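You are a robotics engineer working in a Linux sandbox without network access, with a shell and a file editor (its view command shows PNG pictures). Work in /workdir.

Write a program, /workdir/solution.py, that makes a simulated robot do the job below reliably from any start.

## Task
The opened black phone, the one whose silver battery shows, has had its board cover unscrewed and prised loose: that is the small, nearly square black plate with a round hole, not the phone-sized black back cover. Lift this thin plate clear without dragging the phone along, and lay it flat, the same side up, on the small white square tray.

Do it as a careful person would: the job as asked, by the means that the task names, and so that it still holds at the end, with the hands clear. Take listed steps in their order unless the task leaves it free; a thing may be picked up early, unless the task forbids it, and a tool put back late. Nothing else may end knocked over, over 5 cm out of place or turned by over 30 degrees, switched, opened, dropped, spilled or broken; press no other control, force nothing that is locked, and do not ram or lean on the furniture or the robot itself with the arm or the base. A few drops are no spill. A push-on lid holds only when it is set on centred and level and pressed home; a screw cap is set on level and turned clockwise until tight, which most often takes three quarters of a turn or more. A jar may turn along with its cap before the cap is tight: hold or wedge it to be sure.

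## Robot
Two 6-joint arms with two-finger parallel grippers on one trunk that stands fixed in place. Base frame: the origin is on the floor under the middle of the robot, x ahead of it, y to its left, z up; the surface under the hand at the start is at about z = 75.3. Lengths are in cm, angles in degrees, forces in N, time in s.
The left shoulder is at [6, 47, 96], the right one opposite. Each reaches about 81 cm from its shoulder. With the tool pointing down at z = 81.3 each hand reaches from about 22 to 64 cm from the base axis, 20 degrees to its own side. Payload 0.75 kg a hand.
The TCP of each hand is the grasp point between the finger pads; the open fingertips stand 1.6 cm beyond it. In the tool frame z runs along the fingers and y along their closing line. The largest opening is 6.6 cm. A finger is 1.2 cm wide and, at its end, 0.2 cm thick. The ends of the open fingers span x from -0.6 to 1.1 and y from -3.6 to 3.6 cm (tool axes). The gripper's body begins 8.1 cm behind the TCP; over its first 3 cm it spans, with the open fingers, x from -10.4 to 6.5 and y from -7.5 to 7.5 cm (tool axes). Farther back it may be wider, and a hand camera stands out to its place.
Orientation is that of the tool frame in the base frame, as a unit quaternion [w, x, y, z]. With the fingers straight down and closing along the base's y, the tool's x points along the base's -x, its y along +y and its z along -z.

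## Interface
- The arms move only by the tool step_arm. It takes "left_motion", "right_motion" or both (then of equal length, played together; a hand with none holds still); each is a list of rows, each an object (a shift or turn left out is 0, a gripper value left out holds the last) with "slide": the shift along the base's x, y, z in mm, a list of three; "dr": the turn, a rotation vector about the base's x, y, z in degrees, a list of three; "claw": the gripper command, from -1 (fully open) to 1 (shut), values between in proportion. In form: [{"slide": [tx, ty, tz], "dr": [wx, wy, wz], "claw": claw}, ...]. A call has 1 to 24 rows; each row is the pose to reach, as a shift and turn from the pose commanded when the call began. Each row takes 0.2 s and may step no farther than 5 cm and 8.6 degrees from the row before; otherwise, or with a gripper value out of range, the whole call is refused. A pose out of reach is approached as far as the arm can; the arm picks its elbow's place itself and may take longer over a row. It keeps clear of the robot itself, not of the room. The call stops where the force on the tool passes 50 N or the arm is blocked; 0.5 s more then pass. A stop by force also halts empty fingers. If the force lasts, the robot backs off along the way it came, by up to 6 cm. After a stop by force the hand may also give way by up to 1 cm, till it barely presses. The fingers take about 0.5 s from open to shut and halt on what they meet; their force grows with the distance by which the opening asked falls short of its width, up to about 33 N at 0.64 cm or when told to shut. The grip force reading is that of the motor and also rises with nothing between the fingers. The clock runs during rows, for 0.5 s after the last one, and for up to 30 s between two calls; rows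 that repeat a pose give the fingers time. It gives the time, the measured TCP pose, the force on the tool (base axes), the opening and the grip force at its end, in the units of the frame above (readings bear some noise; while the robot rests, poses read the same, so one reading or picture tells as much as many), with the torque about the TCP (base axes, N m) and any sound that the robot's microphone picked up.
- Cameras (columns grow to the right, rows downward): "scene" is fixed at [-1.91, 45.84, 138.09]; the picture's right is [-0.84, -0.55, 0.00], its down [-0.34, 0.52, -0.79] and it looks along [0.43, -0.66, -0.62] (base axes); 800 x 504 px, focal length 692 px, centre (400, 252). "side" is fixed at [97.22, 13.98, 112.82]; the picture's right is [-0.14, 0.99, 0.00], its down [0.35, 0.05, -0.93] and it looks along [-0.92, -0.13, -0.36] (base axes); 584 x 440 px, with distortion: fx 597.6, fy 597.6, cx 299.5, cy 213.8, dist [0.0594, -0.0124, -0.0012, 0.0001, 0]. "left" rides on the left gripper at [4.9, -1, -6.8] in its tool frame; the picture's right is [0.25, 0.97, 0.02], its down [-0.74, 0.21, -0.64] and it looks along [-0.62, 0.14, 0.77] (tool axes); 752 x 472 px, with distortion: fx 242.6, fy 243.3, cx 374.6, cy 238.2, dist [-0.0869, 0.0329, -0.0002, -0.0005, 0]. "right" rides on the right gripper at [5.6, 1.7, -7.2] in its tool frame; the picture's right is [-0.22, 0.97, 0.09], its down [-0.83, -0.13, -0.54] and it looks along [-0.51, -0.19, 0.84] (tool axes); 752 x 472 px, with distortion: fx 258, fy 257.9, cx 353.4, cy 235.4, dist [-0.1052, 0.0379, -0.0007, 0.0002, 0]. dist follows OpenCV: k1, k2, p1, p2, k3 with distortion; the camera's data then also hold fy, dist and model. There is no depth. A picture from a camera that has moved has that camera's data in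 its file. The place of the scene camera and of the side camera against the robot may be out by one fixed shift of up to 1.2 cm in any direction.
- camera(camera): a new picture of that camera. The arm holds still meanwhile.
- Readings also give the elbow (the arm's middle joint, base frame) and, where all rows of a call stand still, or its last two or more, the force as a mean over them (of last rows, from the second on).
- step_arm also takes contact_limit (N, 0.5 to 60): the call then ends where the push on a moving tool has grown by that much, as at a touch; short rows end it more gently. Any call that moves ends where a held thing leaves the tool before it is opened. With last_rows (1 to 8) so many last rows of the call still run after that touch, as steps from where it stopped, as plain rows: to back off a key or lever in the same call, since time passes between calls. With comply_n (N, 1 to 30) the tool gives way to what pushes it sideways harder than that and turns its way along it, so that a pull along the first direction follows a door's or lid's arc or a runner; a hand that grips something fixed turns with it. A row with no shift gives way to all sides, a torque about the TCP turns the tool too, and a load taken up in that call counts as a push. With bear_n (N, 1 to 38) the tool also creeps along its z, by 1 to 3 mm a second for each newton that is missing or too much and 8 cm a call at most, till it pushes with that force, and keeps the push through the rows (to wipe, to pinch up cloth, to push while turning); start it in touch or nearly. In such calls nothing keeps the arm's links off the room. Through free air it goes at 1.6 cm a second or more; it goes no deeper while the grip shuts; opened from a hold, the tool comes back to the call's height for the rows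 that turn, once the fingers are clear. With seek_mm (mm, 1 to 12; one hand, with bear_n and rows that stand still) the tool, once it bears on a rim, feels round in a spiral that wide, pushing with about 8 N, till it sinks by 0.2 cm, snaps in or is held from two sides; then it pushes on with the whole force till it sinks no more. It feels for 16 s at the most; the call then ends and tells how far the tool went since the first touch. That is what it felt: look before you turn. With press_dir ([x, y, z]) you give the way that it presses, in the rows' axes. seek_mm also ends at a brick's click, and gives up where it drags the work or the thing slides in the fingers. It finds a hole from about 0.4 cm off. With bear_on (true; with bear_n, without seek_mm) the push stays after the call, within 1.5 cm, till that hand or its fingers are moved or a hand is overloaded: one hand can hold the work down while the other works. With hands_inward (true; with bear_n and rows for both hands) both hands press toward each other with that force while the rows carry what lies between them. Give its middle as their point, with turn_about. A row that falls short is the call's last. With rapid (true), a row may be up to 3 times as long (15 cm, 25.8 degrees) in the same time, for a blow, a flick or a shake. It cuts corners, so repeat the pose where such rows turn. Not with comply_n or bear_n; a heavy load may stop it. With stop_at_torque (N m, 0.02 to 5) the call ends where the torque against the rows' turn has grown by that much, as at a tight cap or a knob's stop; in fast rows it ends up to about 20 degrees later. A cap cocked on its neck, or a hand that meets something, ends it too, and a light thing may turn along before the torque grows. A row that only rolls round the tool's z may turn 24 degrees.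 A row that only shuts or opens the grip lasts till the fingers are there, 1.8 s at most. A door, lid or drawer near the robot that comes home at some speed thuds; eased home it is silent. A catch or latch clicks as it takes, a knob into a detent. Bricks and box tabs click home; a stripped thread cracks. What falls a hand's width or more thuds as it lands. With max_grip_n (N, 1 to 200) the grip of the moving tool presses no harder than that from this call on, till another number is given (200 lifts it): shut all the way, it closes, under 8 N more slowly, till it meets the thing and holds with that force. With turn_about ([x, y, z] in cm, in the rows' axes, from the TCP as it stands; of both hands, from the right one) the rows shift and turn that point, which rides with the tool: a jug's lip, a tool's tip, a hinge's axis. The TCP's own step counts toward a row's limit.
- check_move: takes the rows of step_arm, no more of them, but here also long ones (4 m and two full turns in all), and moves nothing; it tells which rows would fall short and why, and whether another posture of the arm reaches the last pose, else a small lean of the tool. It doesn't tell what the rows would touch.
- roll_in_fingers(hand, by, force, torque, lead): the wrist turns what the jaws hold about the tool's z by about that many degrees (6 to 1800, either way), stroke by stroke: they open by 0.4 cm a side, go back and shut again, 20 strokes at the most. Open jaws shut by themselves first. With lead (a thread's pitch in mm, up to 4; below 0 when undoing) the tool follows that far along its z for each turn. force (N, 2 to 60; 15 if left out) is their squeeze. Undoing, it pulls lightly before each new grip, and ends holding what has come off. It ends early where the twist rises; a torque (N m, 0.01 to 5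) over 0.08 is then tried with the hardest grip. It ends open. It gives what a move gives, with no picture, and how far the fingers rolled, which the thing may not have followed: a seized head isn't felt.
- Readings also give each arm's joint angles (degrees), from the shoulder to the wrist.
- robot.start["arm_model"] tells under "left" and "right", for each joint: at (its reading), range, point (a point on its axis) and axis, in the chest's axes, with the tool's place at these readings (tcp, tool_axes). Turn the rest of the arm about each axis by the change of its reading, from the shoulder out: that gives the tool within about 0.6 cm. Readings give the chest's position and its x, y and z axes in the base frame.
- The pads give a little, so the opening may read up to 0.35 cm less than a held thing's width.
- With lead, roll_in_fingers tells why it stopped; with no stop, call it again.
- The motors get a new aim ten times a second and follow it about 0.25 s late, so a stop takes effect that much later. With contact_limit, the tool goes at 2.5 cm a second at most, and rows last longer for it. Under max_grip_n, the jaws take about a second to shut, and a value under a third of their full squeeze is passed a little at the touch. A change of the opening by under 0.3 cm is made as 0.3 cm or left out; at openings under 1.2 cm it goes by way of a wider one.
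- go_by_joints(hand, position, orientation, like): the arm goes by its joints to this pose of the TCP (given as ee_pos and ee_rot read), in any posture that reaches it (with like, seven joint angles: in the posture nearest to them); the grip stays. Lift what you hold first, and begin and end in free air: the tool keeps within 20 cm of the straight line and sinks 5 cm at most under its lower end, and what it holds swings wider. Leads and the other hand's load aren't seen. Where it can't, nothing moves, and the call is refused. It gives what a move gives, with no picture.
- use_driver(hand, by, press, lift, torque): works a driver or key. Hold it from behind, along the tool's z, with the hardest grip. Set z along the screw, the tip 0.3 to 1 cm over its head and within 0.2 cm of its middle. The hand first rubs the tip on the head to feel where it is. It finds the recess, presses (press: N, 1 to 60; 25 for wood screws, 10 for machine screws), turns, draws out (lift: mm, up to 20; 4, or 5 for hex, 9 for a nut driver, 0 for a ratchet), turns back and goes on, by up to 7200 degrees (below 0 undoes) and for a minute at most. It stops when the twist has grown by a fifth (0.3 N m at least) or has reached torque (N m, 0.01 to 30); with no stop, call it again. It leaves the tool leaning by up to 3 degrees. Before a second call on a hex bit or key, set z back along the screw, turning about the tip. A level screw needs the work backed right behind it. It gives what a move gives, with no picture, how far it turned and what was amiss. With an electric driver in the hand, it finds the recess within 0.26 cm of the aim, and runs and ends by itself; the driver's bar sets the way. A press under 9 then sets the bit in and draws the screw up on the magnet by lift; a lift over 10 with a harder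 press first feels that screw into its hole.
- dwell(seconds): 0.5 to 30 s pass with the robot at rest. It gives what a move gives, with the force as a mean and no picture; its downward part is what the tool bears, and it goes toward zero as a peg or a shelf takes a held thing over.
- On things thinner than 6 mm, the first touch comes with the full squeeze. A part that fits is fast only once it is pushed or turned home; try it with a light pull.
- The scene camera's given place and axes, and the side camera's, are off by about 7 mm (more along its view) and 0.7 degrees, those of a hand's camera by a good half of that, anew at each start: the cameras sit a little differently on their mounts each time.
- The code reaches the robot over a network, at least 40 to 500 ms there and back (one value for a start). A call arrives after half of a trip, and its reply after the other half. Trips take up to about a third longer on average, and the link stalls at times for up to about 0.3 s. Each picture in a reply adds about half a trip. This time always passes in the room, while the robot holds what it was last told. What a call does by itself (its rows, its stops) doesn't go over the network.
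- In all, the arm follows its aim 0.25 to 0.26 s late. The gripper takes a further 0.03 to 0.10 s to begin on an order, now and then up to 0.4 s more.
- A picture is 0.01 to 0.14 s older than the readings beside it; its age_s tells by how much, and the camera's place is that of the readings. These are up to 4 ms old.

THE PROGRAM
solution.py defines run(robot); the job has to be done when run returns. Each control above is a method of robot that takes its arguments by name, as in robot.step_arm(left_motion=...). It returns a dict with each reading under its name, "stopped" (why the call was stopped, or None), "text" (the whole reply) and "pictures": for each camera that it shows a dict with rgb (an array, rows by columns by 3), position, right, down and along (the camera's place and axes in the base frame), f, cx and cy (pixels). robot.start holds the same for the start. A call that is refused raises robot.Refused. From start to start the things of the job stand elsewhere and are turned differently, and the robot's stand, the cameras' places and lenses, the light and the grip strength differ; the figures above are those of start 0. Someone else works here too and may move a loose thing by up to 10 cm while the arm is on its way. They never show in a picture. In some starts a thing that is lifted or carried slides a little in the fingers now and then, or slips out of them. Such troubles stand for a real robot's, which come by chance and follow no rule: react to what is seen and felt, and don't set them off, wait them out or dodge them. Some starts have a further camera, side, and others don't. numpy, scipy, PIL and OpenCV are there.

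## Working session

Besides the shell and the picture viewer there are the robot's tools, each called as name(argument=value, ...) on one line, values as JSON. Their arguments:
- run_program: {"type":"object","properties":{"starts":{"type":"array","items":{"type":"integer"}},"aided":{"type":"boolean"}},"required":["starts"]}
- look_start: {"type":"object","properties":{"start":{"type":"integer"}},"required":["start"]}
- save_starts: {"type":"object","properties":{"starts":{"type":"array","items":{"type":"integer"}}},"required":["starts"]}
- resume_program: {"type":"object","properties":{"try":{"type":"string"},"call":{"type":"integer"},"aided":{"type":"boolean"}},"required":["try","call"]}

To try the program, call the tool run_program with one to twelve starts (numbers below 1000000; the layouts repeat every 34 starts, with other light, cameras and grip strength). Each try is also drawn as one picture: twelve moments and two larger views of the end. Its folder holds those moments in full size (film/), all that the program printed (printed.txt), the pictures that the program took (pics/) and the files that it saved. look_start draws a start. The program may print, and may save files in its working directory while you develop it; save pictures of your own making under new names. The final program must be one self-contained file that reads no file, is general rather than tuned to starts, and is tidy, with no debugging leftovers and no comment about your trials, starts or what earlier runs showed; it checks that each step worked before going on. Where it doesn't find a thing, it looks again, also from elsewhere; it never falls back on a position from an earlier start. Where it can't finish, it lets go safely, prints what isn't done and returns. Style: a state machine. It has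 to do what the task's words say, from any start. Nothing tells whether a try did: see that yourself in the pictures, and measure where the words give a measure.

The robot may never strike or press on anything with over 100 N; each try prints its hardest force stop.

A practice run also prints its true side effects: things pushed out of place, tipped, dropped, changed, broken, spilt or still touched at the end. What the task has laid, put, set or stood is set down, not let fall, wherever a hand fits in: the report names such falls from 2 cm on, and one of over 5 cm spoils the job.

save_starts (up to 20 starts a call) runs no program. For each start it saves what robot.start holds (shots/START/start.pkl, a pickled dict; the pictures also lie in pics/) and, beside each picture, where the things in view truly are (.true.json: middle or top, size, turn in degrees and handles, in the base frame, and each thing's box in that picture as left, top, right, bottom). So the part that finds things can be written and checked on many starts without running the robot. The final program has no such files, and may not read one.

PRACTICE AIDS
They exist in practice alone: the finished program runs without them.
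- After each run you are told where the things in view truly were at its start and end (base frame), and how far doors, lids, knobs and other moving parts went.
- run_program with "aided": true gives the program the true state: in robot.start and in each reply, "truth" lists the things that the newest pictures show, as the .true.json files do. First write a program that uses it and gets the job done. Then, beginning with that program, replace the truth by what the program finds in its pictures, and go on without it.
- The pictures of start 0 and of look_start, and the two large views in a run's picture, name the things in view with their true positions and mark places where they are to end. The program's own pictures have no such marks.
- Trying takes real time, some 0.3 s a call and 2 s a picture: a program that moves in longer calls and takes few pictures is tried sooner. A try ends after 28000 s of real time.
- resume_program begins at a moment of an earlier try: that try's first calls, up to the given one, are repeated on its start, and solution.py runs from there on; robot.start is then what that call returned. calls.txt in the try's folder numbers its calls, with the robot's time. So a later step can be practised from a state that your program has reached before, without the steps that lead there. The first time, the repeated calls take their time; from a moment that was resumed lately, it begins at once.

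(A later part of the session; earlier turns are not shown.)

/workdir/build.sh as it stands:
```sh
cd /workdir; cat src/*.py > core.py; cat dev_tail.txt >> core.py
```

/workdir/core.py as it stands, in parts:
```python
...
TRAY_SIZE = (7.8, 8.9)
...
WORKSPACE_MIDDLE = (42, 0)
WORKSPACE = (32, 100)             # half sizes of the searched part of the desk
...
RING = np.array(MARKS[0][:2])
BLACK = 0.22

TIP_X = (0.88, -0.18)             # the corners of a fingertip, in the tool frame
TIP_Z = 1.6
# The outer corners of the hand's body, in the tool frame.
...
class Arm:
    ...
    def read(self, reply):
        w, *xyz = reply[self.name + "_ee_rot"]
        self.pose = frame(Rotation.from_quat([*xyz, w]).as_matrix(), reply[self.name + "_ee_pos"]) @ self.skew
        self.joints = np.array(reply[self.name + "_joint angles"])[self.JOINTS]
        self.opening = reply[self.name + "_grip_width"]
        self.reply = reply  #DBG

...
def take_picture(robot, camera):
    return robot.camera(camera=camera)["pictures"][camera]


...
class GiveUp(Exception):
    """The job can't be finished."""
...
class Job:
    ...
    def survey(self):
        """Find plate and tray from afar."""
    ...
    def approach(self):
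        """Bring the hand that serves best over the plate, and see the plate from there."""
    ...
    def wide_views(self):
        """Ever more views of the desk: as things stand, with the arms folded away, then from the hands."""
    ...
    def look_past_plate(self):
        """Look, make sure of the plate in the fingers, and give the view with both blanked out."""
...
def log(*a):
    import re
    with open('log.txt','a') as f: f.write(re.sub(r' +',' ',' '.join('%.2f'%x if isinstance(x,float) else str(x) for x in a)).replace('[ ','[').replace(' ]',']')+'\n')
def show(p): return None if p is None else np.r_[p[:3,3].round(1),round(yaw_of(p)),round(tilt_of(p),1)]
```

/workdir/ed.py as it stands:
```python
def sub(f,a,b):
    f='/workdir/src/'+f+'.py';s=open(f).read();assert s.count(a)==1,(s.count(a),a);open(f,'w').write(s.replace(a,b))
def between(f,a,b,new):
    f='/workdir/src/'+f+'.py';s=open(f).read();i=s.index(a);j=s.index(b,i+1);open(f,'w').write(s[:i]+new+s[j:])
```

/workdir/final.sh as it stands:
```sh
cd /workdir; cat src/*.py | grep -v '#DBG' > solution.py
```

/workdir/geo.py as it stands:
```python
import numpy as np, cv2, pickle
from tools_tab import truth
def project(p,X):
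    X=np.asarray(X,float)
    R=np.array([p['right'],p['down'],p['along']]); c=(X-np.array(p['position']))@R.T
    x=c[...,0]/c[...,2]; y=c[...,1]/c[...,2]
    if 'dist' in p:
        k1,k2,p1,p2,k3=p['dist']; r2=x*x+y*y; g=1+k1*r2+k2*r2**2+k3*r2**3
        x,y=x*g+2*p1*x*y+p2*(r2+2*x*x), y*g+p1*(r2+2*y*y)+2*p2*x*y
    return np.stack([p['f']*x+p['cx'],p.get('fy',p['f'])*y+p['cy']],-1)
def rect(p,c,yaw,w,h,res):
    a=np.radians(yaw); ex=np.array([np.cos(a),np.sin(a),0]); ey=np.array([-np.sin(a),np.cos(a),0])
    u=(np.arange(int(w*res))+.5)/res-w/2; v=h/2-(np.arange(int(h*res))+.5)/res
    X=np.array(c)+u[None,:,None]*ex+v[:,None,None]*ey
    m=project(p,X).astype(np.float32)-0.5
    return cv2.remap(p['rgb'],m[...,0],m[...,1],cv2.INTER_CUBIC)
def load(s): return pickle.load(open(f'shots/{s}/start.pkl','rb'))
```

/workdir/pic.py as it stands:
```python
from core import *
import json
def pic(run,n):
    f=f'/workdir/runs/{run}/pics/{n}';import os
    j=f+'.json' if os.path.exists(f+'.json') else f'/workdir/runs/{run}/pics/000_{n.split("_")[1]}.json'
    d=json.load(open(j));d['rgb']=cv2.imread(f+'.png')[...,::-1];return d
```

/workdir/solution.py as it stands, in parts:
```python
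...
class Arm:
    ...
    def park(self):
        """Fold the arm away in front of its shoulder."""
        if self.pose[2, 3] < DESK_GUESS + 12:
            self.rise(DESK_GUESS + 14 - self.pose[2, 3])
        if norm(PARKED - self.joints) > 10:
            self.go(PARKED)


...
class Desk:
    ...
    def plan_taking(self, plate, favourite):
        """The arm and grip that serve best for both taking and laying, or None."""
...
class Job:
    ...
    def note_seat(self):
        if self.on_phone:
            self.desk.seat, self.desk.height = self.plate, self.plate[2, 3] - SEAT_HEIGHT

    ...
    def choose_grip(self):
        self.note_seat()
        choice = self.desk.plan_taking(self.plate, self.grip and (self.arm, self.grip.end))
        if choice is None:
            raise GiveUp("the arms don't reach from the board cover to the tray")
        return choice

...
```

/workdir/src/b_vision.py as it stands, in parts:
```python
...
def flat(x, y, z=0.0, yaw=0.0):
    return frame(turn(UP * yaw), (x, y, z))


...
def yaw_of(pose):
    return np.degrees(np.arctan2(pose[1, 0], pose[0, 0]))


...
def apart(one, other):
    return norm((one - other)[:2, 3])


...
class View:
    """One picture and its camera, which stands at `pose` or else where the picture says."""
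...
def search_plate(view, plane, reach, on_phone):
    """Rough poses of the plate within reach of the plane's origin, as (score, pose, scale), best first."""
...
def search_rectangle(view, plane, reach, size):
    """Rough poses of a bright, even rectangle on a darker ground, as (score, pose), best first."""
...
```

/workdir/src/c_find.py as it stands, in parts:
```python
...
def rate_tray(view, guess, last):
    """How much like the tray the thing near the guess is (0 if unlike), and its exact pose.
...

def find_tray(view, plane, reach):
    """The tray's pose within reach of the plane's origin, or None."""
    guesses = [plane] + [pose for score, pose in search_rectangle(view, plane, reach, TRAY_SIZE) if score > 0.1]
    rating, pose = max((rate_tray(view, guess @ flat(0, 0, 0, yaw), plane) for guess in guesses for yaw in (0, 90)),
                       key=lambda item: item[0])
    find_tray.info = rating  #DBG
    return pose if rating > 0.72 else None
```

```bash
cd /workdir && cat src/f_job.py; cat t12.py; cat dev_tail.txt
```

```text
# ---------------------------------------------------------------- the job

class GiveUp(Exception):
    """The job can't be finished."""


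class LostSight(Exception):
    """The thing that the hand holds or steers for isn't where it was."""


class Job:
    """A state machine: each state is a method that does one step, checks it and returns the next state.

    survey -> approach -> touch -> pinch -> lift -> carry -> set_down -> release -> inspect -> withdraw

    Where one grip doesn't serve both places, carry leads by way of rest to a new approach.
    Any trouble leads to back_off, which finds the step to go on with.
    """

    def __init__(self, robot):
        self.robot = robot
        self.arms = [Arm(robot, name) for name in ("right", "left")]
        self.fixed_cameras = [name for name in ("scene", "side") if name in robot.start["pictures"]]
        self.desk = Desk(self.arms)
        self.arm = self.grip = None
        self.plate = None                 # where it was last seen
        self.held = None                  # its pose in the tool frame, while it is held
        self.laid = None                  # how it is to lie, in the tray's frame
        self.searched = []                # places where a close look didn't find it
        self.on_phone = True
        self.roll = 0.45                  # the finger on the battery is to touch first; misses adjust this
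        self.visits = collections.Counter()

    def run(self):
        state = self.survey
        try:
            while state:
                self.visits[state] += 1
                log("==", state.__name__, max(a.reply["clock"] for a in self.arms))  #DBG
                if self.visits[state] > MAX_VISITS:
                    raise GiveUp(f"the step '{state.__name__}' came up too often")
                try:
                    state = state()
                except (Blocked, LostSight) as trouble:
                    log("trouble", repr(trouble))  #DBG
                    print(f"The step '{state.__name__}' was cut short: {trouble}")
                    if isinstance(trouble, Blocked) and self.arm and (self.held is None or self.gripping()):
                        self.desk.bumps.append(self.arm.pose)
                    state = self.back_off
            print("Done: the board cover lies flat on the tray.")
        except (GiveUp, self.robot.Refused) as reason:
            self.let_go()
            print(f"Not done: the board cover isn't known to lie flat on the tray; {reason}.")

    # ------------------------------------------------------------ states

    def survey(self):
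        """Find plate and tray from afar."""
        desk, best, plate = self.desk, 0.75, None
        top = flat(*WORKSPACE_MIDDLE, desk.height)
        for view in self.wide_views():
            tray = find_tray(view, top, WORKSPACE) if desk.tray is None else None
            if tray is not None:
                desk.tray = flat(*tray[:2, 3], desk.height, yaw_of(tray))
            for on_phone in {self.on_phone, False}:
                for score, pose, _ in search_plate(view, top @ flat(0, 0, 0.5), WORKSPACE, on_phone):
                    score -= 0.1 * (on_phone != self.on_phone)
                    if score > best and all(apart(pose, place) > 3 for place in self.searched):
                        best, plate = score, pose
            log("survey", show(plate), best, show(desk.tray), find_tray.info)  #DBG
            if best > 0.9 and desk.tray is not None:
                break
        if plate is None or desk.tray is None:
            raise GiveUp(f"no camera shows the {'board cover' if plate is None else 'tray'}")
        self.plate = plate
        return self.approach

    def approach(self):
        """Bring the hand that serves best over the plate, and see the plate from there."""
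        self.arm, self.grip = arm, grip = self.choose_grip()
        for other in self.arms:
            if other is not arm:
                other.park()
        if arm.opening < arm.full_opening - 0.1:
            arm.jaws(arm.full_opening)
        for shift in ((0, 0, 0), (0, 0, 5), (4, 0, 5), (-4, 0, 5)):
            lookout = grip.lookout(arm, self.plate @ flat(*shift))
            if lookout is not None:
                arm.go(lookout - 4 * SHOULDER)
                arm.go(lookout)
            view = arm.look_and_calibrate()
            seen = find_plate(view, self.plate, 18)
            log("seen", show(seen))  #DBG
            if seen is not None and arm.calibrated:
                break
        else:
            self.searched += [self.plate] if seen is None else []
            arm.park()
            return self.survey
        expected, self.plate = self.plate, arm.level_by(seen)
        view.pose = arm.pose @ arm.eye
        if self.lies_on_tray(view):
            return self.withdraw
        chosen, better = self.choose_grip()
        if apart(self.plate, expected) > 4 or (chosen, better.end) != (arm, grip.end):
            return self.approach
        self.grip = better
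        return self.touch

    def touch(self):
        """Set the fingertips down, level, on either side of the plate."""
        arm, held = self.arm, inv(self.grip.tool)

        def locate():
            seen = follow_plate(arm.look(), self.plate)
            if seen is None or apart(seen, self.plate) > 2.5:
                raise LostSight("the plate isn't where it lay")
            self.plate = arm.level_by(seen)
            return self.plate @ frame(turn((self.roll, 0, 0)), (0, self.on_phone * (RECESS - arm.opening / 2), 0))

        if abs(arm.opening - OPEN_TO_TAKE) > 0.2:
            arm.jaws(OPEN_TO_TAKE)
        if (arm.pose @ held - self.plate)[2, 3] > 4:
            arm.go(arm.posture(self.plate @ self.grip.tool) - SHOULDER * 3 / arm.lever())
        miss = arm.land(held, locate, (0.5, 0.06, 1, 0.25, 3, 1.2), 0.6)
        astride = abs(miss[1]) < (0.11 if self.on_phone else 0.2)
        return self.pinch if astride and abs(miss[3]) < 0.5 else self.back_off

    def pinch(self):
        """Close on the plate's edges. If a finger rides over it instead, roll that finger lower next time."""
        arm = self.arm
        arm.jaws(PINCH)
        seen = follow_plate(arm.look(), self.plate)
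        if seen is None:
            raise LostSight("the plate isn't between the fingers")
        self.plate, offset = seen, inv(arm.pose @ inv(self.grip.tool)) @ seen
        log("pinch", arm.opening, arm.reply[arm.name + "_grip_force"], offset[:3, 3], turn_vector(offset))  #DBG
        self.note_seat()
        if self.gripping():
            self.held = inv(self.grip.tool)
            return self.lift
        self.roll = np.clip(self.roll - 0.6 * np.sign(offset[1, 3]) * (abs(offset[1, 3]) > 0.1), -1.8, 1.8)
        return self.back_off

    def lift(self):
        """Lift the plate clear, and see that it came and that the phone stayed."""
        self.arm.rise(self.desk.height + CARRY_HEIGHT - self.plate[2, 3])
        view = self.look_past_plate()
        if self.on_phone:
            label = find_label(view, self.desk.seat)
            log("label", show(label), show(self.plate))  #DBG
            if label is not None and self.plate[2, 3] - label[2, 3] < 0.6:
                self.put_down()
                return self.back_off
            self.on_phone = False
        return self.carry

    def carry(self):
        """Take the plate on in short stages, level and low over the desk, with a look before each."""
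        arm, desk, taken = self.arm, self.desk, self.arm.joints
        for _ in range(40):
            self.look_for_tray()
            laying = desk.plan_laying(arm, self.grip, taken, arm.joints)
            if laying is None:
                return self.rest
            goal = self.at_carrying_height(arm.posture(laying.plate @ self.grip.tool))
            stages = max(apart(arm.pose, arm.forward(goal)[0]) / 4, norm(goal - arm.joints) / 25)
            log("carry", show(arm.pose @ self.held), arm.opening, laying.cost, laying.on_tray)  #DBG
            if stages < 0.4:
                self.laid = inv(desk.tray) @ laying.plate
                return self.set_down if laying.on_tray else self.rest
            arm.go(self.at_carrying_height(arm.joints + (goal - arm.joints) / np.ceil(stages)), 2.0)
        raise GiveUp("the arm doesn't get to the tray")

    def rest(self):
        """Lay the plate on the desk, to take it anew with a grip that serves the tray."""
        self.desk.rests += 1
        self.put_down()
        self.arm.rise(3)
        if self.desk.rests > 3:
            raise GiveUp("no grip serves the tray")
        return self.approach

    def set_down(self):
        """Steer the plate over the middle of the tray and lower it until it rests.

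        The plate may hide the tray for part of the way down; then the last sighting holds.
        """
        desk = self.desk

        def locate():
            seen = find_tray(self.look_past_plate(), desk.tray, 14)
            log("tray", show(seen), find_tray.info)  #DBG
            if seen is not None:
                shift, twist = apart(seen, desk.tray), wrap(yaw_of(seen) - yaw_of(desk.tray), 180)
                desk.tray = flat(*seen[:3, 3], yaw_of(desk.tray) + twist)
                if shift > 3 or abs(twist) > 15:
                    raise LostSight("the tray isn't where it stood")
            return desk.tray @ self.laid

        self.arm.land(self.held, locate, (0.2, 0.2, 1, 1.5, 2.5, 2), 0.3)
        return self.release

    def release(self):
        """Open the fingers a little, draw them up, and see that nothing came along."""
        arm, self.held = self.arm, None
        for opening in (OPEN_TO_LEAVE, OPEN_TO_LEAVE - 0.3, OPEN_TO_LEAVE + 0.3):
            arm.jaws(opening)
            arm.rise(1.5)
            seen = follow_plate(arm.look(), self.plate)
            if seen is None or (arm.pose - seen @ self.grip.tool)[2, 3] > 0.3:
                return self.inspect
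            arm.lower()
        raise GiveUp("it doesn't come off the fingers")

    def inspect(self):
        """See from above that the plate lies flat on the tray; if not, it is taken up again."""
        self.arm.rise(5)
        view = self.arm.look()
        seen = follow_plate(view, self.plate)
        if seen is not None:
            self.plate = seen
            if self.lies_on_tray(view):
                return self.withdraw
        if self.visits[self.release] > 3:
            raise GiveUp("after several layings it isn't seen in the tray's middle")
        return self.approach

    def withdraw(self):
        """Take the hand well away."""
        self.arm.rise(8)
        return None

    def back_off(self):
        """After a miss, a slip, a stop or a loss of sight: get clear, and go on from what the hand then holds."""
        arm, desk = self.arm, self.desk
        if len(desk.bumps) > 3:
            raise GiveUp("the hand keeps meeting something")
        if arm is None:
            return self.survey
        if self.held is not None and self.gripping():
            arm.rise(desk.height + CARRY_HEIGHT - (arm.pose @ self.held)[2, 3])
            return self.carry
        self.held = None
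        arm.jaws(OPEN_TO_TAKE)
        arm.rise(max(desk.height + 4.2 - arm.pose[2, 3], 1))
        seen = find_plate(arm.look(), flat(*arm.pose[:2, 3], desk.height + 0.5), 18)
        log("seen", show(seen))  #DBG
        if seen is None:
            self.plate = flat(*self.plate[:2, 3], desk.height + 0.5, yaw_of(self.plate))
            return self.approach
        self.plate, tool = seen, seen @ self.grip.tool
        if apart(seen, desk.tray) < 1.5:
            return self.inspect
        beneath = apart(tool, arm.pose) < 2.5 and norm(turn_vector(tool @ inv(arm.pose))) < 12
        return self.touch if beneath and arm.reach(tool)[0] < 1 and desk.hazard(tool) < 4 else self.approach

    # ------------------------------------------------------------ seeing

    def wide_views(self):
        """Ever more views of the desk: as things stand, with the arms folded away, then from the hands."""
        for name in self.fixed_cameras[:1]:
            yield View(take_picture(self.robot, name))
        for arm in self.arms:
            arm.park()
        for name in self.fixed_cameras:
            yield View(take_picture(self.robot, name))
        for arm in self.arms:
            for bearing in (55, 15, -30):
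                arm.go(np.array([bearing, 15, 70, 0, 80, 0]))
                yield arm.look()
            arm.park()

    def look_past_plate(self):
        """Look, make sure of the plate in the fingers, and give the view with both blanked out."""
        arm = self.arm
        view = arm.look()
        seen = follow_plate(view, arm.pose @ self.held)
        if seen is None or not self.gripping():
            raise LostSight("the plate isn't in the fingers")
        offset = inv(arm.pose @ self.held) @ seen
        log("in hand", (self.grip.tool @ inv(arm.pose) @ seen)[:3, 3], turn_vector(self.grip.tool @ inv(arm.pose) @ seen), arm.opening, arm.reply["clock"])  #DBG
        self.held[:] = self.held @ flat(*offset[:2, 3], 0, yaw_of(offset))   # in place: a landing steers by it
        self.plate = seen
        hide_fingers(view, arm.pose, arm.opening)
        hide_plate(view, seen)
        return view

    def look_for_tray(self):
        """With the plate in hand, see where the tray stands now. The fixed cameras tell only of a large shift."""
        desk = self.desk
        last = flat(*desk.tray[:2, 3], desk.height + 0.1, yaw_of(desk.tray))
        for name in (None, *self.fixed_cameras):
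            seen = find_tray(View(take_picture(self.robot, name)) if name else self.look_past_plate(), last, 14)
            log("tray by", name, show(seen), find_tray.info)  #DBG
            if seen is not None:
                close = not name and apart(seen, self.plate) < 10
                if not name or apart(seen, last) > 4:
                    desk.tray = flat(*seen[:2, 3], (seen if close else last)[2, 3], yaw_of(seen))
                return

    def lies_on_tray(self, view):
        """Whether this view shows the plate lying flat about the middle of the tray."""
        hide_fingers(view, self.arm.pose, self.arm.opening)
        hide_plate(view, self.plate)
        tray = find_tray(view, self.desk.tray, 14)
        if tray is None:
            return False
        self.desk.tray = flat(*tray[:3, 3], yaw_of(tray))
        if apart(self.plate, tray) < 3: log("final", (inv(tray) @ self.plate)[:3, 3], turn_vector(inv(tray) @ self.plate))  #DBG
        return apart(self.plate, tray) < 1 and tilt_of(inv(tray) @ self.plate) < 5

    def gripping(self):
        return PINCH + 0.25 < self.arm.opening < PLATE_SIZE[1] + 0.2

    def note_seat(self):
        if self.on_phone:
            self.desk.seat, self.desk.height = self.plate, self.plate[2, 3] - SEAT_HEIGHT

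    # ------------------------------------------------------------ handling

    def choose_grip(self):
        self.note_seat()
        choice = self.desk.plan_taking(self.plate, self.grip and (self.arm, self.grip.end))
        if choice is None:
            raise GiveUp("the arms don't reach from the board cover to the tray")
        log("grip", choice[0].name, choice[1].end, choice[1].lean)  #DBG
        return choice

    def at_carrying_height(self, joints):
        """The joint angles near the given ones that hold the plate level at carrying height."""
        plate = self.arm.forward(joints, self.held)[0]
        level = flat(*plate[:2, 3], self.desk.height + CARRY_HEIGHT, yaw_of(plate))
        exact = self.arm.inverse(self.arm.drawn_in(level @ inv(self.held)), joints)
        return joints if exact is None else exact

    def put_down(self):
        """Set the plate down where it is."""
        self.arm.lower()
        self.plate, self.held = self.arm.pose @ self.held, None
        self.arm.jaws(OPEN_TO_LEAVE)

    def let_go(self):
        """Leave everything lying and take the hand away."""
        if self.held is not None:
            with contextlib.suppress(Blocked, self.robot.Refused):
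                self.put_down()
        for _ in range(3 if self.arm else 0):
            with contextlib.suppress(Blocked, self.robot.Refused):
                self.arm.rise(10)
                break


def run(robot):
    Job(robot).run()
from pic import *
from geo import truth
import glob,sys,re,random
random.seed(1);F=[]
for d in sorted(glob.glob('runs/01[3468]_*')):
    fs=sorted(glob.glob(d+'/pics/*.png'));fx=[f for f in fs if re.search('scene|side',f)][2:];hd=[f for f in fs if re.search('left|right',f)][2:]
    F+=random.sample(fx,min(5,len(fx)))+random.sample(hd,8)
n=fp=0;hit={}
for f in F[int(sys.argv[1])::2]:
    r=f.split('/')[1];nm=f.split('/')[-1][:-4];s=int(r.split('start')[1]);T=truth(s%34)['battery tray'];Y=flat(*T['centre'],T['yaw'])
    if s==89: continue
    v=View(pic(r,nm));t=find_tray(v,Y,14);k=nm.split('_')[1];h=hit.setdefault(k[0]=='s',[0,0]);h[1]+=1
    if t is not None and apart(t,Y)>5: print('FALSE',r,nm,show(t),round(find_tray.info,2),round(apart(t,Y)));continue
    h[0]+=t is not None
    if t is not None:
        c=np.array([(1,1,0),(1,-1,0),(-1,-1,0),(-1,1,0)])*(4.5,5,0);P=v.pixels(apply(t,c))
        if P.min()<-98: continue
        cv2.fillPoly(v.grey,[np.int32(P)],float(np.nan_to_num(np.nanmedian(sample(v.grey,P)),nan=80)))
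        t=find_tray(v,Y,14)
        if t is not None: print('painted',r,nm,show(t),round(find_tray.info,2),round(apart(t,Y)))
print(hit)


np.set_printoptions(precision=2,suppress=True,linewidth=200)
def log(*a):
    import re
    with open('log.txt','a') as f: f.write(re.sub(r' +',' ',' '.join('%.2f'%x if isinstance(x,float) else str(x) for x in a)).replace('[ ','[').replace(' ]',']')+'\n')
def show(p): return None if p is None else np.r_[p[:3,3].round(1),round(yaw_of(p)),round(tilt_of(p),1)]
```

```bash
cd /workdir && cat > e.py <<'EOF'
from ed import *
s=open('src/c_find.py').read()
i=s.index('def find_tray(')
s=s[:i]+'''def find_tray(view, plane, reach):
    """The rating and pose of the thing most like the tray within about this reach of the plane's origin."""
    guesses = [plane] + [pose for score, pose in search_rectangle(view, plane, reach, TRAY_SIZE) if score > 0.1]
    return max((rate_tray(view, guess @ flat(0, 0, 0, yaw), plane) for guess in guesses for yaw in (0, 90)),
               key=lambda item: item[0])


def follow_tray(view, last):
    """The tray's pose at or near its last one, or None. The farther it seems to have moved, the plainer it must show."""
    rating, pose = find_tray(view, last, 14)
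    find_tray.info = rating  #DBG
    return pose if rating > np.interp(apart(pose, last), (4, 10, 20), (LIKELY_TRAY, SURE_TRAY, 1)) else None
'''
s=s.replace('''"""The tray's pose at or near its last one, or None. The farther it seems to have moved, the plainer it must show."""''','''"""The tray's pose near its last one, or None. The farther it seems to have moved, the plainer it must show."""''')
open('src/c_find.py','w').write(s)
sub('a_head','''BLACK = 0.22
''','''BLACK = 0.22
LIKELY_TRAY, SURE_TRAY = 0.72, 0.92     # ratings of a sighting
LIKELY_PLATE, SURE_PLATE = 0.75, 0.9
''')
between('f_job','    def survey(self):','    def approach(self):','''    def survey(self):
        """Find plate and tray from afar, in as many views as it takes to be sure of both."""
        desk, plate = self.desk, None
        plate_rating, tray_rating = LIKELY_PLATE, LIKELY_TRAY if desk.tray is None else SURE_TRAY
        top = flat(*WORKSPACE_MIDDLE, desk.height)
        for view in self.wide_views():
            if tray_rating <= SURE_TRAY:
                rating, pose = find_tray(view, top, WORKSPACE)
                if rating > tray_rating:
                    tray_rating, desk.tray = rating, flat(*pose[:2, 3], desk.height, yaw_of(pose))
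            for on_phone in {self.on_phone, False}:
                for rating, pose, _ in search_plate(view, top @ flat(0, 0, 0.5), WORKSPACE, on_phone):
                    rating -= 0.1 * (on_phone != self.on_phone)
                    if rating > plate_rating and all(apart(pose, place) > 3 for place in self.searched):
                        plate_rating, plate = rating, pose
            log("survey", show(plate), plate_rating, show(desk.tray), tray_rating)  #DBG
            if plate_rating > SURE_PLATE and tray_rating > SURE_TRAY:
                break
        if plate is None or desk.tray is None:
            raise GiveUp(f"no camera shows the {'board cover' if plate is None else 'tray'}")
        self.plate = plate
        return self.approach

''')
sub('f_job','seen = find_tray(self.look_past_plate(), desk.tray, 14)','seen = follow_tray(self.look_past_plate(), desk.tray)')
sub('f_job','seen = find_tray(View(take_picture(self.robot, name)) if name else self.look_past_plate(), last, 14)','seen = follow_tray(View(take_picture(self.robot, name)) if name else self.look_past_plate(), last)')
sub('f_job','tray = find_tray(view, self.desk.tray, 14)','tray = follow_tray(view, self.desk.tray)')
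EOF
python e.py && sh build.sh && cat t11.py pic.py && sed -i 's/find_tray(v,Y,14)/follow_tray(v,Y)/g' t12.py && sed -i "s/    h\[0\]+=t is not None/    h[0]+=t is not None\n    if t is not None: R.setdefault(k[0]=='s',[]).append(find_tray.info)/; s/^n=fp=0;hit={}/n=fp=0;hit={};R={}/" t12.py && echo "print({k:np.percentile(v,[1,5,10,25,50]).round(2) for k,v in R.items()})" >> t12.py && (python t12.py 0 & python t12.py 1; wait)
```

```text
from pic import *
from geo import load,truth
import glob,sys,time
SS=sorted(int(d.split('/')[1]) for d in glob.glob('shots/*'))[int(sys.argv[2])::2]
if sys.argv[1]=='f':
  C=[]
  for s in SS:
    class R: start=load(s)
    for h in('right','left'):
        a=Arm(R,h);t=time.time();o=fit_fingers([View(R.start['pictures'][h],a.mount)],a.full_opening);t=time.time()-t
        if o is None: print(s,h,*fit_fingers.info)
        else: C.append(fit_fingers.info[0])
  C=np.array(C);print(len(C),C.std(0),abs(C).max(0),t)
else:
  n=0
  for s in SS:
    S=load(s);T=truth(s);top=flat(42,0,75.3);o=''
    for c in('scene','side'):
        if c not in S['pictures']: continue
        v=View(S['pictures'][c]);t=find_tray(v,top,WORKSPACE);n+=1
        sc,p=max([(s_-.1*(not k),p) for k in(True,False) for s_,p,_ in search_plate(v,top@flat(0,0,.5),WORKSPACE,k)[:1]],key=lambda i:i[0])
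        e=lambda q,k: norm(q[:2,3]-T[k]['centre'][:2]) if k in T else -1
        o+=f' {c}: T'+('-' if t is None else 'ok' if e(t,'battery tray')<6 and find_tray.info>.95 else '?%.0f,%.2f'%(e(t,'battery tray'),find_tray.info))+' P'+('-' if sc<.75 else 'ok' if e(p,'board cover')<6 else '?%.0f,%.2f'%(e(p,'board cover'),sc))
    if '?' in o or 'scene: Tok Pok' not in o: print(s,o)
  print(n)
from core import *
import json
def pic(run,n):
    f=f'/workdir/runs/{run}/pics/{n}';import os
    j=f+'.json' if os.path.exists(f+'.json') else f'/workdir/runs/{run}/pics/000_{n.split("_")[1]}.json'
    d=json.load(open(j));d['rgb']=cv2.imread(f+'.png')[...,::-1];return d
{True: [48, 55], False: [77, 172]}
{True: array([0.94, 1.01, 1.07, 1.16, 1.2 ]), False: array([0.77, 0.8 , 0.85, 0.93, 1.04])}
{True: [45, 56], False: [67, 172]}
{True: array([0.94, 0.98, 1.04, 1.16, 1.2 ]), False: array([0.82, 0.85, 0.88, 0.98, 1.06])}
```

```bash
cd /workdir && cat > e.py <<'EOF'
from ed import *
sub('f_job','''        self.arm, self.grip = arm, grip = self.choose_grip()
''','''        choice = self.choose_grip()
        if choice is None:
            return self.reconsider
        self.arm, self.grip = arm, grip = choice
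''')
sub('f_job','''        chosen, better = self.choose_grip()
        if apart(self.plate, expected) > 4 or (chosen, better.end) != (arm, grip.end):
            return self.approach
        self.grip = better
        return self.touch
''','''        chosen, better = self.choose_grip() or (None, grip)
        if apart(self.plate, expected) > 4 or (chosen, better.end) != (arm, grip.end):
            return self.approach
        self.grip = better
        return self.touch

    def reconsider(self):
        """What is known leads nowhere: fold the arms away and look at the whole desk anew."""
        for arm in self.arms:
            arm.park()
        if self.visits[self.reconsider] > 3:
            raise GiveUp("the arms don't reach from the board cover to the tray")
        return self.survey
''')
sub('f_job','''            raise GiveUp("after several layings it isn't seen in the tray's middle")
        return self.approach
''','''            raise GiveUp("after several layings it isn't seen in the tray's middle")
        return self.reconsider if self.visits[self.release] == 2 else self.approach
''')
between('f_job','    def choose_grip(self):','    def at_carrying_height','''    def choose_grip(self):
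        """The arm and grip to take the plate with, or None."""
        self.note_seat()
        return self.desk.plan_taking(self.plate, self.grip and (self.arm, self.grip.end))

''')
sub('f_job','''        self.arm, self.grip = arm, grip = choice
''','''        self.arm, self.grip = arm, grip = choice
        log("grip", arm.name, grip.end, grip.lean)  #DBG
''')
sub('f_job','''    Any trouble leads to back_off, which finds the step to go on with.
''','''    Any trouble leads to back_off, which finds the step to go on with; a dead end leads to reconsider.
''')
sub('a_head','''LIKELY_TRAY, SURE_TRAY = 0.72, 0.92     # ratings of a sighting
LIKELY_PLATE, SURE_PLATE = 0.75, 0.9
''','''LIKELY_PLATE, SURE_PLATE = 0.75, 0.9   # ratings of a sighting
LIKELY_TRAY, SURE_TRAY = 0.72, 0.92
''')
EOF
python e.py && sh build.sh && sh final.sh && python -m pyflakes solution.py 2>&1 | head; awk 'length>120' solution.py; python -c "import solution"; wc solution.py; sed -i "s/t=find_tray(v,top,WORKSPACE);n+=1/r_,t=find_tray(v,top,WORKSPACE);find_tray.info=r_;t=t if r_>.72 else None;n+=1/" t11.py; (python t11.py w 0 & python t11.py w 1; wait)
```

```text
python3.13: No module named pyflakes
 1168  7080 55912 solution.py
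2013  scene: T?2,0.89 Pok side: T?3,0.79 P?8,0.98
80
2024  scene: Tok P?83,0.86 side: Tok Pok
2034  scene: T- Pok side: Tok Pok
80
```

run_program(starts=[1011,1018,2013,2024,2034])

```text
start 1011: the program ran to its end; ended at 98 s after 86 calls; force stops 0; side effects: none; picture: runs/021_start1011/film.png
truly, at the start (base frame, cm): board cover middle [44.9, 6.8, 75.5], turned 86.0 degrees; battery tray middle [35.6, -5.7, 74.8], turned 124.0 degrees; open phone middle [49.2, 6.0, 75.0], turned 86.0 degrees; phone battery middle [50.4, 5.9, 75.3], turned 86.0 degrees; speaker cover middle [55.7, 5.6, 75.3], turned 86.0 degrees; screw dish middle [64.0, 7.2, 75.4], turned 133.0 degrees; bottle cap middle [61.0, 49.3, 88.3], turned 138.0 degrees; long brush middle [71.9, 21.2, 75.3], turned -49.0 degrees; distilled water bottle middle [61.0, 49.3, 81.7], turned 138.0 degrees; phone middle [62.3, -30.5, 78.7], turned 123.0 degrees; phone middle [62.9, -31.3, 78.8], turned 123.0 degrees; phone middle [63.8, -31.7, 78.8], turned 123.0 degrees; phone middle [64.5, -32.5, 78.8], turned 123.0 degrees
truly, at the end (base frame, cm): board cover middle [35.5, -5.8, 75.1], turned 83.0 degrees; battery tray middle [35.6, -5.7, 74.8], turned 124.0 degrees; open phone middle [48.9, 6.0, 75.0], turned 86.0 degrees; phone battery middle [50.1, 5.9, 75.3], turned 86.0 degrees; speaker cover middle [55.4, 5.6, 75.3], turned 86.0 degrees; screw dish middle [64.0, 7.2, 75.4], turned 133.0 degrees; phone middle [62.3, -30.5, 78.7], turned 123.0 degrees; wrist strap middle [69.0, -16.1, 75.6], its own corners [[76.1, -17.8, 75.5], [76.3, -15.8, 75.5], [76.3, -15.8, 75.3], [76.1, -17.8, 75.4]], 54% lying open; phone middle [62.9, -31.3, 78.8], turned 123.0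 degrees; wrist strap middle [70.2, -14.0, 75.5], its own corners [[76.3, -17.1, 75.1], [76.9, -15.1, 75.0], [76.9, -15.1, 74.9], [76.3, -17.2, 74.9]], 61% lying open; phone middle [63.8, -31.7, 78.8], turned 123.0 degrees; phone middle [64.5, -32.5, 78.8], turned 123.0 degrees; phone frame middle [65.4, -32.9, 78.8], turned 123.0 degrees; back cover middle [72.9, -4.4, 75.2], turned -145.0 degrees; phone middle [66.5, -33.3, 78.4], turned 123.0 degrees; phone middle [67.7, -33.4, 78.3], turned 123.0 degrees
truly, parts that move: key tag turns from -85 (shut) to 85 (open) degrees: -0.3 at the start, -0.3 to -0.3 on the way, -0.3 at the end; swivel cap turns from 0 (shut) to 360 (open) degrees: 0 at the start, 0 to 0 on the way, 0 at the end
Done: the board cover lies flat on the tray.

start 1018: the program ran to its end; ended at 178 s after 131 calls; force stops 0; side effects: none; picture: runs/021_start1018/film.png
truly, at the start (base frame, cm): board cover middle [33.3, 4.0, 75.3], turned 89.0 degrees; battery tray middle [29.8, -8.3, 74.7], turned -2.0 degrees; phone middle [54.7, -34.5, 78.7], turned 140.0 degrees; wrist strap middle [58.2, -17.9, 75.5], its own corners [[65.4, -19.3, 75.4], [65.4, -17.3, 75.3], [65.4, -17.3, 75.2], [65.4, -19.3, 75.2]], 54% lying open; open phone middle [37.5, 3.4, 74.9], turned 89.0 degrees; phone battery middle [38.7, 3.4, 75.1], turned 89.0 degrees; phone middle [55.6, -34.8, 78.6], turned 139.0 degrees; wrist strap middle [59.3, -15.7, 75.3], its own corners [[65.5, -18.6, 74.9], [66.1, -16.6, 74.9], [66.1, -16.6, 74.8], [65.5, -18.6, 74.8]], 61% lying open; phone middle [56.3, -35.6, 78.7], turned 130.0 degrees; speaker cover middle [44.0, 3.2, 75.2], turned 89.0 degrees; key tag middle [60.1, -18.6, 74.8],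 turned to -0.3 degrees (shut -85.0, open 85.0); phone frame middle [57.2, -36.0, 78.6], turned 129.0 degrees; phone middle [58.3, -36.3, 78.3], turned 138.0 degrees; phone middle [59.5, -36.3, 78.1], turned 138.0 degrees; screw dish middle [50.2, 3.5, 75.3], turned 75.0 degrees; phone middle [59.8, -37.2, 78.7], turned 137.0 degrees
truly, at the end (base frame, cm): board cover middle [30.1, -8.2, 74.8], turned 178.0 degrees; battery tray middle [29.8, -8.5, 74.7], turned -2.0 degrees; open phone middle [37.2, 3.3, 74.9], turned 89.0 degrees; phone battery middle [38.4, 3.3, 75.1], turned 89.0 degrees; speaker cover middle [43.7, 3.2, 75.2], turned 89.0 degrees; bottle cap middle [45.6, 53.2, 88.2], turned 141.0 degrees; screw dish middle [50.2, 3.5, 75.3], turned 75.0 degrees; distilled water bottle middle [45.6, 53.2, 81.5], turned 141.0 degrees; wrist strap middle [58.2, -17.9, 75.5], its own corners [[65.4, -19.3, 75.4], [65.4, -17.3, 75.3], [65.4, -17.3, 75.2], [65.4, -19.3, 75.2]], 54% lying open; wrist strap middle [59.3, -15.7, 75.3], its own corners [[65.5, -18.6, 74.9], [66.1, -16.6, 74.9], [66.1, -16.6, 74.8], [65.5, -18.6, 74.8]], 61% lying open; batteries drawer middle [38.1, 73.3, 86.8], slid to 0.0 (shut 0.0, open 9.0); back cover middle [61.7, -6.1, 75.0], turned -143.0 degrees; swabs drawer middle [26.5, 73.6, 86.8], slid to 0.0 (shut 0.0, open 9.0); key tag middle [60.1, -18.6, 74.8], turned to -0.3 degrees (shut -85.0, open 85.0); boards drawer middle [38.1, 73.3, 81.6], slid to 0.0 (shut 0.0, open 9.0); cameras drawer middle [26.5, 73.6, 81.6], slid to 0.0 (shut 0.0, open 9.0)
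truly, parts that move: key tag turns from -85 (shut) to 85 (open) degrees: -0.3 at the start, -0.3 to -0.3 on the way, -0.3 at the end; batteries drawer slides from 0 (shut) to 90 (open) mm: 0 at the start, 0 to 0 on the way, 0 at the end; swabs drawer slides from 0 (shut) to 90 (open) mm: 0 at the start, 0 to 0 on the way, 0 at the end; boards drawer slides from 0 (shut) to 90 (open) mm: 0 at the start, 0 to 0 on the way, 0 at the end; cameras drawer slides from 0 (shut) to 90 (open) mm: 0 at the start, 0 to 0 on the way, 0 at the end
The step 'carry' was cut short: stopped in row 10 (right hand): the held thing left the tool; the commanded pose is now the measured one
Done: the board cover lies flat on the tray.

start 2013: the program ran to its end; ended at 396 s after 222 calls; force stops 0; side effects: none; picture: runs/021_start2013/film.png
truly, at the start (base frame, cm): board cover middle [33.7, 16.8, 76.0], turned 96.0 degrees; battery tray middle [46.3, -16.2, 75.4], turned 159.0 degrees; phone battery middle [39.2, 16.9, 75.8], turned 96.0 degrees; open phone middle [38.0, 16.7, 75.5], turned 96.0 degrees; speaker cover middle [44.4, 17.4, 75.9], turned 96.0 degrees; phone middle [56.0, -21.0, 79.2], turned 155.0 degrees; phone middle [57.0, -21.4, 79.3], turned 155.0 degrees; screw dish middle [51.2, 17.4, 76.0], turned 63.0 degrees; phone middle [58.0, -21.2, 79.3], turned 155.0 degrees; phone middle [58.9, -21.5, 79.3], turned 155.0 degrees; phone frame middle [59.9, -21.5, 79.4], turned 155.0 degrees; phone middle [61.1, -21.2, 78.9], turned 155.0 degrees; phone middle [62.2, -20.7, 78.8], turned 155.0 degrees; phone middle [62.9, -21.3, 79.4], turned 155.0 degrees; phone screen middle [63.4, -21.2, 79.2], turned 153.0 degrees; phone middle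 [64.1, -21.6, 79.2], turned 155.0 degrees
truly, at the end (base frame, cm): board cover middle [46.4, -16.2, 75.7], turned 159.0 degrees; battery tray middle [46.3, -16.0, 75.4], turned 159.0 degrees; phone middle [56.0, -21.0, 79.2], turned 155.0 degrees; phone middle [57.0, -21.4, 79.3], turned 155.0 degrees; phone middle [58.0, -21.2, 79.3], turned 155.0 degrees; phone middle [58.9, -21.5, 79.3], turned 155.0 degrees; phone frame middle [59.9, -21.5, 79.4], turned 155.0 degrees; phone middle [61.1, -21.2, 78.9], turned 155.0 degrees; phone middle [62.2, -20.7, 78.8], turned 155.0 degrees; phone middle [62.9, -21.3, 79.4], turned 155.0 degrees; phone screen middle [63.4, -21.2, 79.2], turned 153.0 degrees; phone middle [64.1, -21.6, 79.2], turned 155.0 degrees; phone middle [65.3, -20.2, 79.3], turned 155.0 degrees; phone middle [66.2, -21.6, 79.3], turned 155.0 degrees; phone middle [67.0, -20.4, 78.9], turned 155.0 degrees; phone middle [67.8, -20.3, 79.4], turned 179.0 degrees
truly, parts that move: swivel cap turns from 0 (shut) to 360 (open) degrees: 0 at the start, 0 to 0 on the way, 0 at the end; key tag turns from -85 (shut) to 85 (open) degrees: -0.3 at the start, -0.3 to -0.3 on the way, -0.3 at the end; batteries drawer slides from 0 (shut) to 90 (open) mm: 0 at the start, 0 to 0 on the way, 0 at the end; start key slides from 0 (shut) to 2 (open) mm: -0 at the start, -0 to -0 on the way, -0 at the end
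Done: the board cover lies flat on the tray.

start 2024: the program ran to its end; ended at 337 s after 242 calls; force stops 0; side effects: none; picture: runs/021_start2024/film.png
truly, at the start (base frame, cm): board cover middle [33.8, 14.5, 75.1], turned 94.0 degrees; battery tray middle [30.0, -9.9, 74.4], turned 1.0 degrees; phone battery middle [39.4, 14.4, 74.9], turned 94.0 degrees; open phone middle [38.2, 14.3, 74.6], turned 94.0 degrees; speaker cover middle [44.7, 14.7, 74.9], turned 94.0 degrees; screw dish middle [54.5, 18.0, 75.1], turned 77.0 degrees; swivel cap middle [61.5, 25.9, 75.1], turned to 0.0 degrees (shut 0.0, open 360.0); phone middle [59.1, -16.2, 78.3], turned 116.0 degrees; phone middle [59.6, -17.1, 78.4], turned 116.0 degrees; phone middle [60.3, -17.8, 78.4], turned 116.0 degrees; back cover middle [63.0, 7.0, 74.8], turned -138.0 degrees; phone middle [60.7, -18.7, 78.4], turned 116.0 degrees; phone frame middle [61.4, -19.4, 78.4], turned 116.0 degrees; black screwdriver middle [67.2, 21.4, 75.1], turned -39.0 degrees; phone middle [62.4, -20.1, 78.0], turned 116.0 degrees; wrist strap middle [60.6, -5.1, 75.2], its own corners [[67.9, -5.9, 75.1], [67.8, -3.9, 75.1], [67.8, -3.9, 75.0], [67.9, -5.9, 75.0]], 54% lying open
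truly, at the end (base frame, cm): board cover middle [30.3, -9.6, 74.6], turned 1.0 degrees; battery tray middle [29.9, -9.8, 74.4], turned 1.0 degrees; open phone middle [38.1, 14.3, 74.6], turned 94.0 degrees; phone battery middle [39.3, 14.4, 74.9], turned 94.0 degrees; speaker cover middle [44.5, 14.7, 74.9], turned 94.0 degrees; phone middle [59.6, -17.1, 78.4], turned 116.0 degrees; wrist strap middle [60.6, -5.1, 75.2], its own corners [[67.9, -5.9, 75.1], [67.8, -3.9, 75.1], [67.8, -3.9, 75.0], [67.9, -5.9, 75.0]], 54% lying open; bottle cap middle [49.4, 65.5, 87.9], turned 130.0 degrees; phone middle [60.3, -17.8, 78.4], turned 116.0 degrees; wrist strap middle [61.5, -2.9, 75.1], its own corners [[67.9, -5.2, 74.7], [68.4, -3.1, 74.7], [68.4, -3.1, 74.5], [67.9, -5.2, 74.5]], 61% lying open; phone middle [60.7, -18.7, 78.4], turned 116.0 degrees; key tag middle [62.6, -5.7, 74.6], turned to -0.3 degrees (shut -85.0, open 85.0); phone frame middle [61.4, -19.4, 78.4], turned 116.0 degrees; screw dish middle [54.5, 18.0, 75.1], turned 77.0 degrees; phone middle [63.5, -21.4, 78.5], turned 115.0 degrees; back cover middle [63.0, 7.0, 74.8], turned -138.0 degrees
truly, parts that move: swivel cap turns from 0 (shut) to 360 (open) degrees: 0 at the start, 0 to 0 on the way, 0 at the end; key tag turns from -85 (shut) to 85 (open) degrees: -0.3 at the start, -0.3 to -0.3 on the way, -0.3 at the end; swivel cap turns from 0 (shut) to 360 (open) degrees: 0 at the start, 0 to 0 on the way, 0 at the end; swivel cap turns from 0 (shut) to 360 (open) degrees: -0 at the start, -0 to -0 on the way, -0 at the end; swivel cap turns from 0 (shut) to 360 (open) degrees: 0 at the start, 0 to 0 on the way, 0 at the end; batteries drawer slides from 0 (shut) to 90 (open) mm: 0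 at the start, 0 to 0 on the way, 0 at the end; swabs drawer slides from 0 (shut) to 90 (open) mm: -0 at the start, -0 to -0 on the way, -0 at the end; boards drawer slides from 0 (shut) to 90 (open) mm: 0 at the start, 0 to 0 on the way, 0 at the end
Done: the board cover lies flat on the tray.

start 2034: the program ran to its end; ended at 208 s after 124 calls; force stops 0; side effects: none; picture: runs/021_start2034/film.png
truly, at the start (base frame, cm): board cover middle [29.5, 8.7, 74.8], turned 90.0 degrees; battery tray middle [25.1, -10.4, 74.2], turned -72.0 degrees; phone battery middle [35.0, 8.2, 74.6], turned 90.0 degrees; open phone middle [33.8, 8.2, 74.4], turned 90.0 degrees; speaker cover middle [40.3, 8.2, 74.7], turned 90.0 degrees; screw dish middle [49.0, 16.8, 74.8], turned 107.0 degrees; phone middle [47.9, -32.1, 78.1], turned 156.0 degrees; phone middle [48.8, -32.6, 78.2], turned 156.0 degrees; phone middle [49.8, -32.6, 78.1], turned 155.0 degrees; wrist strap middle [54.8, -12.7, 75.0], its own corners [[62.1, -14.0, 74.9], [62.1, -12.0, 74.8], [62.1, -12.0, 74.7], [62.1, -14.0, 74.7]], 54% lying open; phone middle [50.7, -33.0, 78.2], turned 153.0 degrees; wrist strap middle [55.9, -10.5, 74.8], its own corners [[62.2, -13.3, 74.4], [62.7, -11.2, 74.4], [62.7, -11.3, 74.3], [62.2, -13.3, 74.3]], 61% lying open; phone frame middle [51.6, -33.1, 78.2], turned 155.0 degrees; key tag middle [56.8, -13.4, 74.3], turned to -0.3 degrees (shut -85.0, open 85.0); swivel cap middle [59.2, 18.7, 74.9], turned to 0.0 degrees (shut 0.0, open 360.0); phone middle [52.8, -33.0, 77.8], turned 155.0 degrees
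truly, at the end (base frame, cm): board cover middle [21.6, -0.8, 74.1], turned 99.0 degrees; battery tray middle [25.1, -10.4, 74.2], turned -72.0 degrees; bottle cap middle [46.1, 53.7, 87.7], turned 134.0 degrees; distilled water bottle middle [46.1, 53.7, 81.0], turned 134.0 degrees; batteries drawer middle [33.1, 78.1, 86.3], slid to 0.0 (shut 0.0, open 9.0); swabs drawer middle [21.5, 78.2, 86.3], slid to -0.0 (shut 0.0, open 9.0); bath lid middle [52.7, 74.2, 84.5], turned to -0.0 degrees (shut 0.0, open 100.0); boards drawer middle [33.1, 78.1, 81.1], slid to 0.0 (shut 0.0, open 9.0); cameras drawer middle [21.5, 78.2, 81.1], slid to 0.0 (shut 0.0, open 9.0); speakers drawer middle [33.1, 78.1, 75.9], slid to 0.0 (shut 0.0, open 9.0); blue cross screwdriver middle [60.0, 35.3, 74.8], turned -154.0 degrees; ultrasonic bath middle [52.7, 72.9, 79.2], turned 0.0 degrees; orange screwdriver middle [57.3, 30.4, 74.7], turned 177.0 degrees; phone middle [47.9, -32.1, 78.1], turned 156.0 degrees
truly, parts that move: key tag turns from -85 (shut) to 85 (open) degrees: -0.3 at the start, -0.3 to -0.3 on the way, -0.3 at the end; swivel cap turns from 0 (shut) to 360 (open) degrees: 0 at the start, 0 to 0 on the way, 0 at the end; batteries drawer slides from 0 (shut) to 90 (open) mm: 0 at the start, 0 to 0 on the way, 0 at the end; swabs drawer slides from 0 (shut) to 90 (open) mm: -0 at the start, -0 to -0 on the way, -0 at the end; bath lid turns from 0 (shut) to 100 (open) degrees: -0 at the start, -0 to -0 on the way, -0 at the end; boards drawer slides from 0 (shut) to 90 (open) mm: 0 at the start, 0 to 0 on the way, 0 at the end; cameras drawer slides from 0 (shut) to 90 (open) mm: 0 at the start, 0 to 0 on the way, 0 at the end; speakers drawer slides from 0 (shut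) to 90 (open) mm: 0 at the start, 0 to 0 on the way, 0 at the end
The step 'touch' was cut short: the plate isn't where it lay
Not done: the board cover isn't known to lie flat on the tray; the arms don't reach from the board cover to the tray.
```

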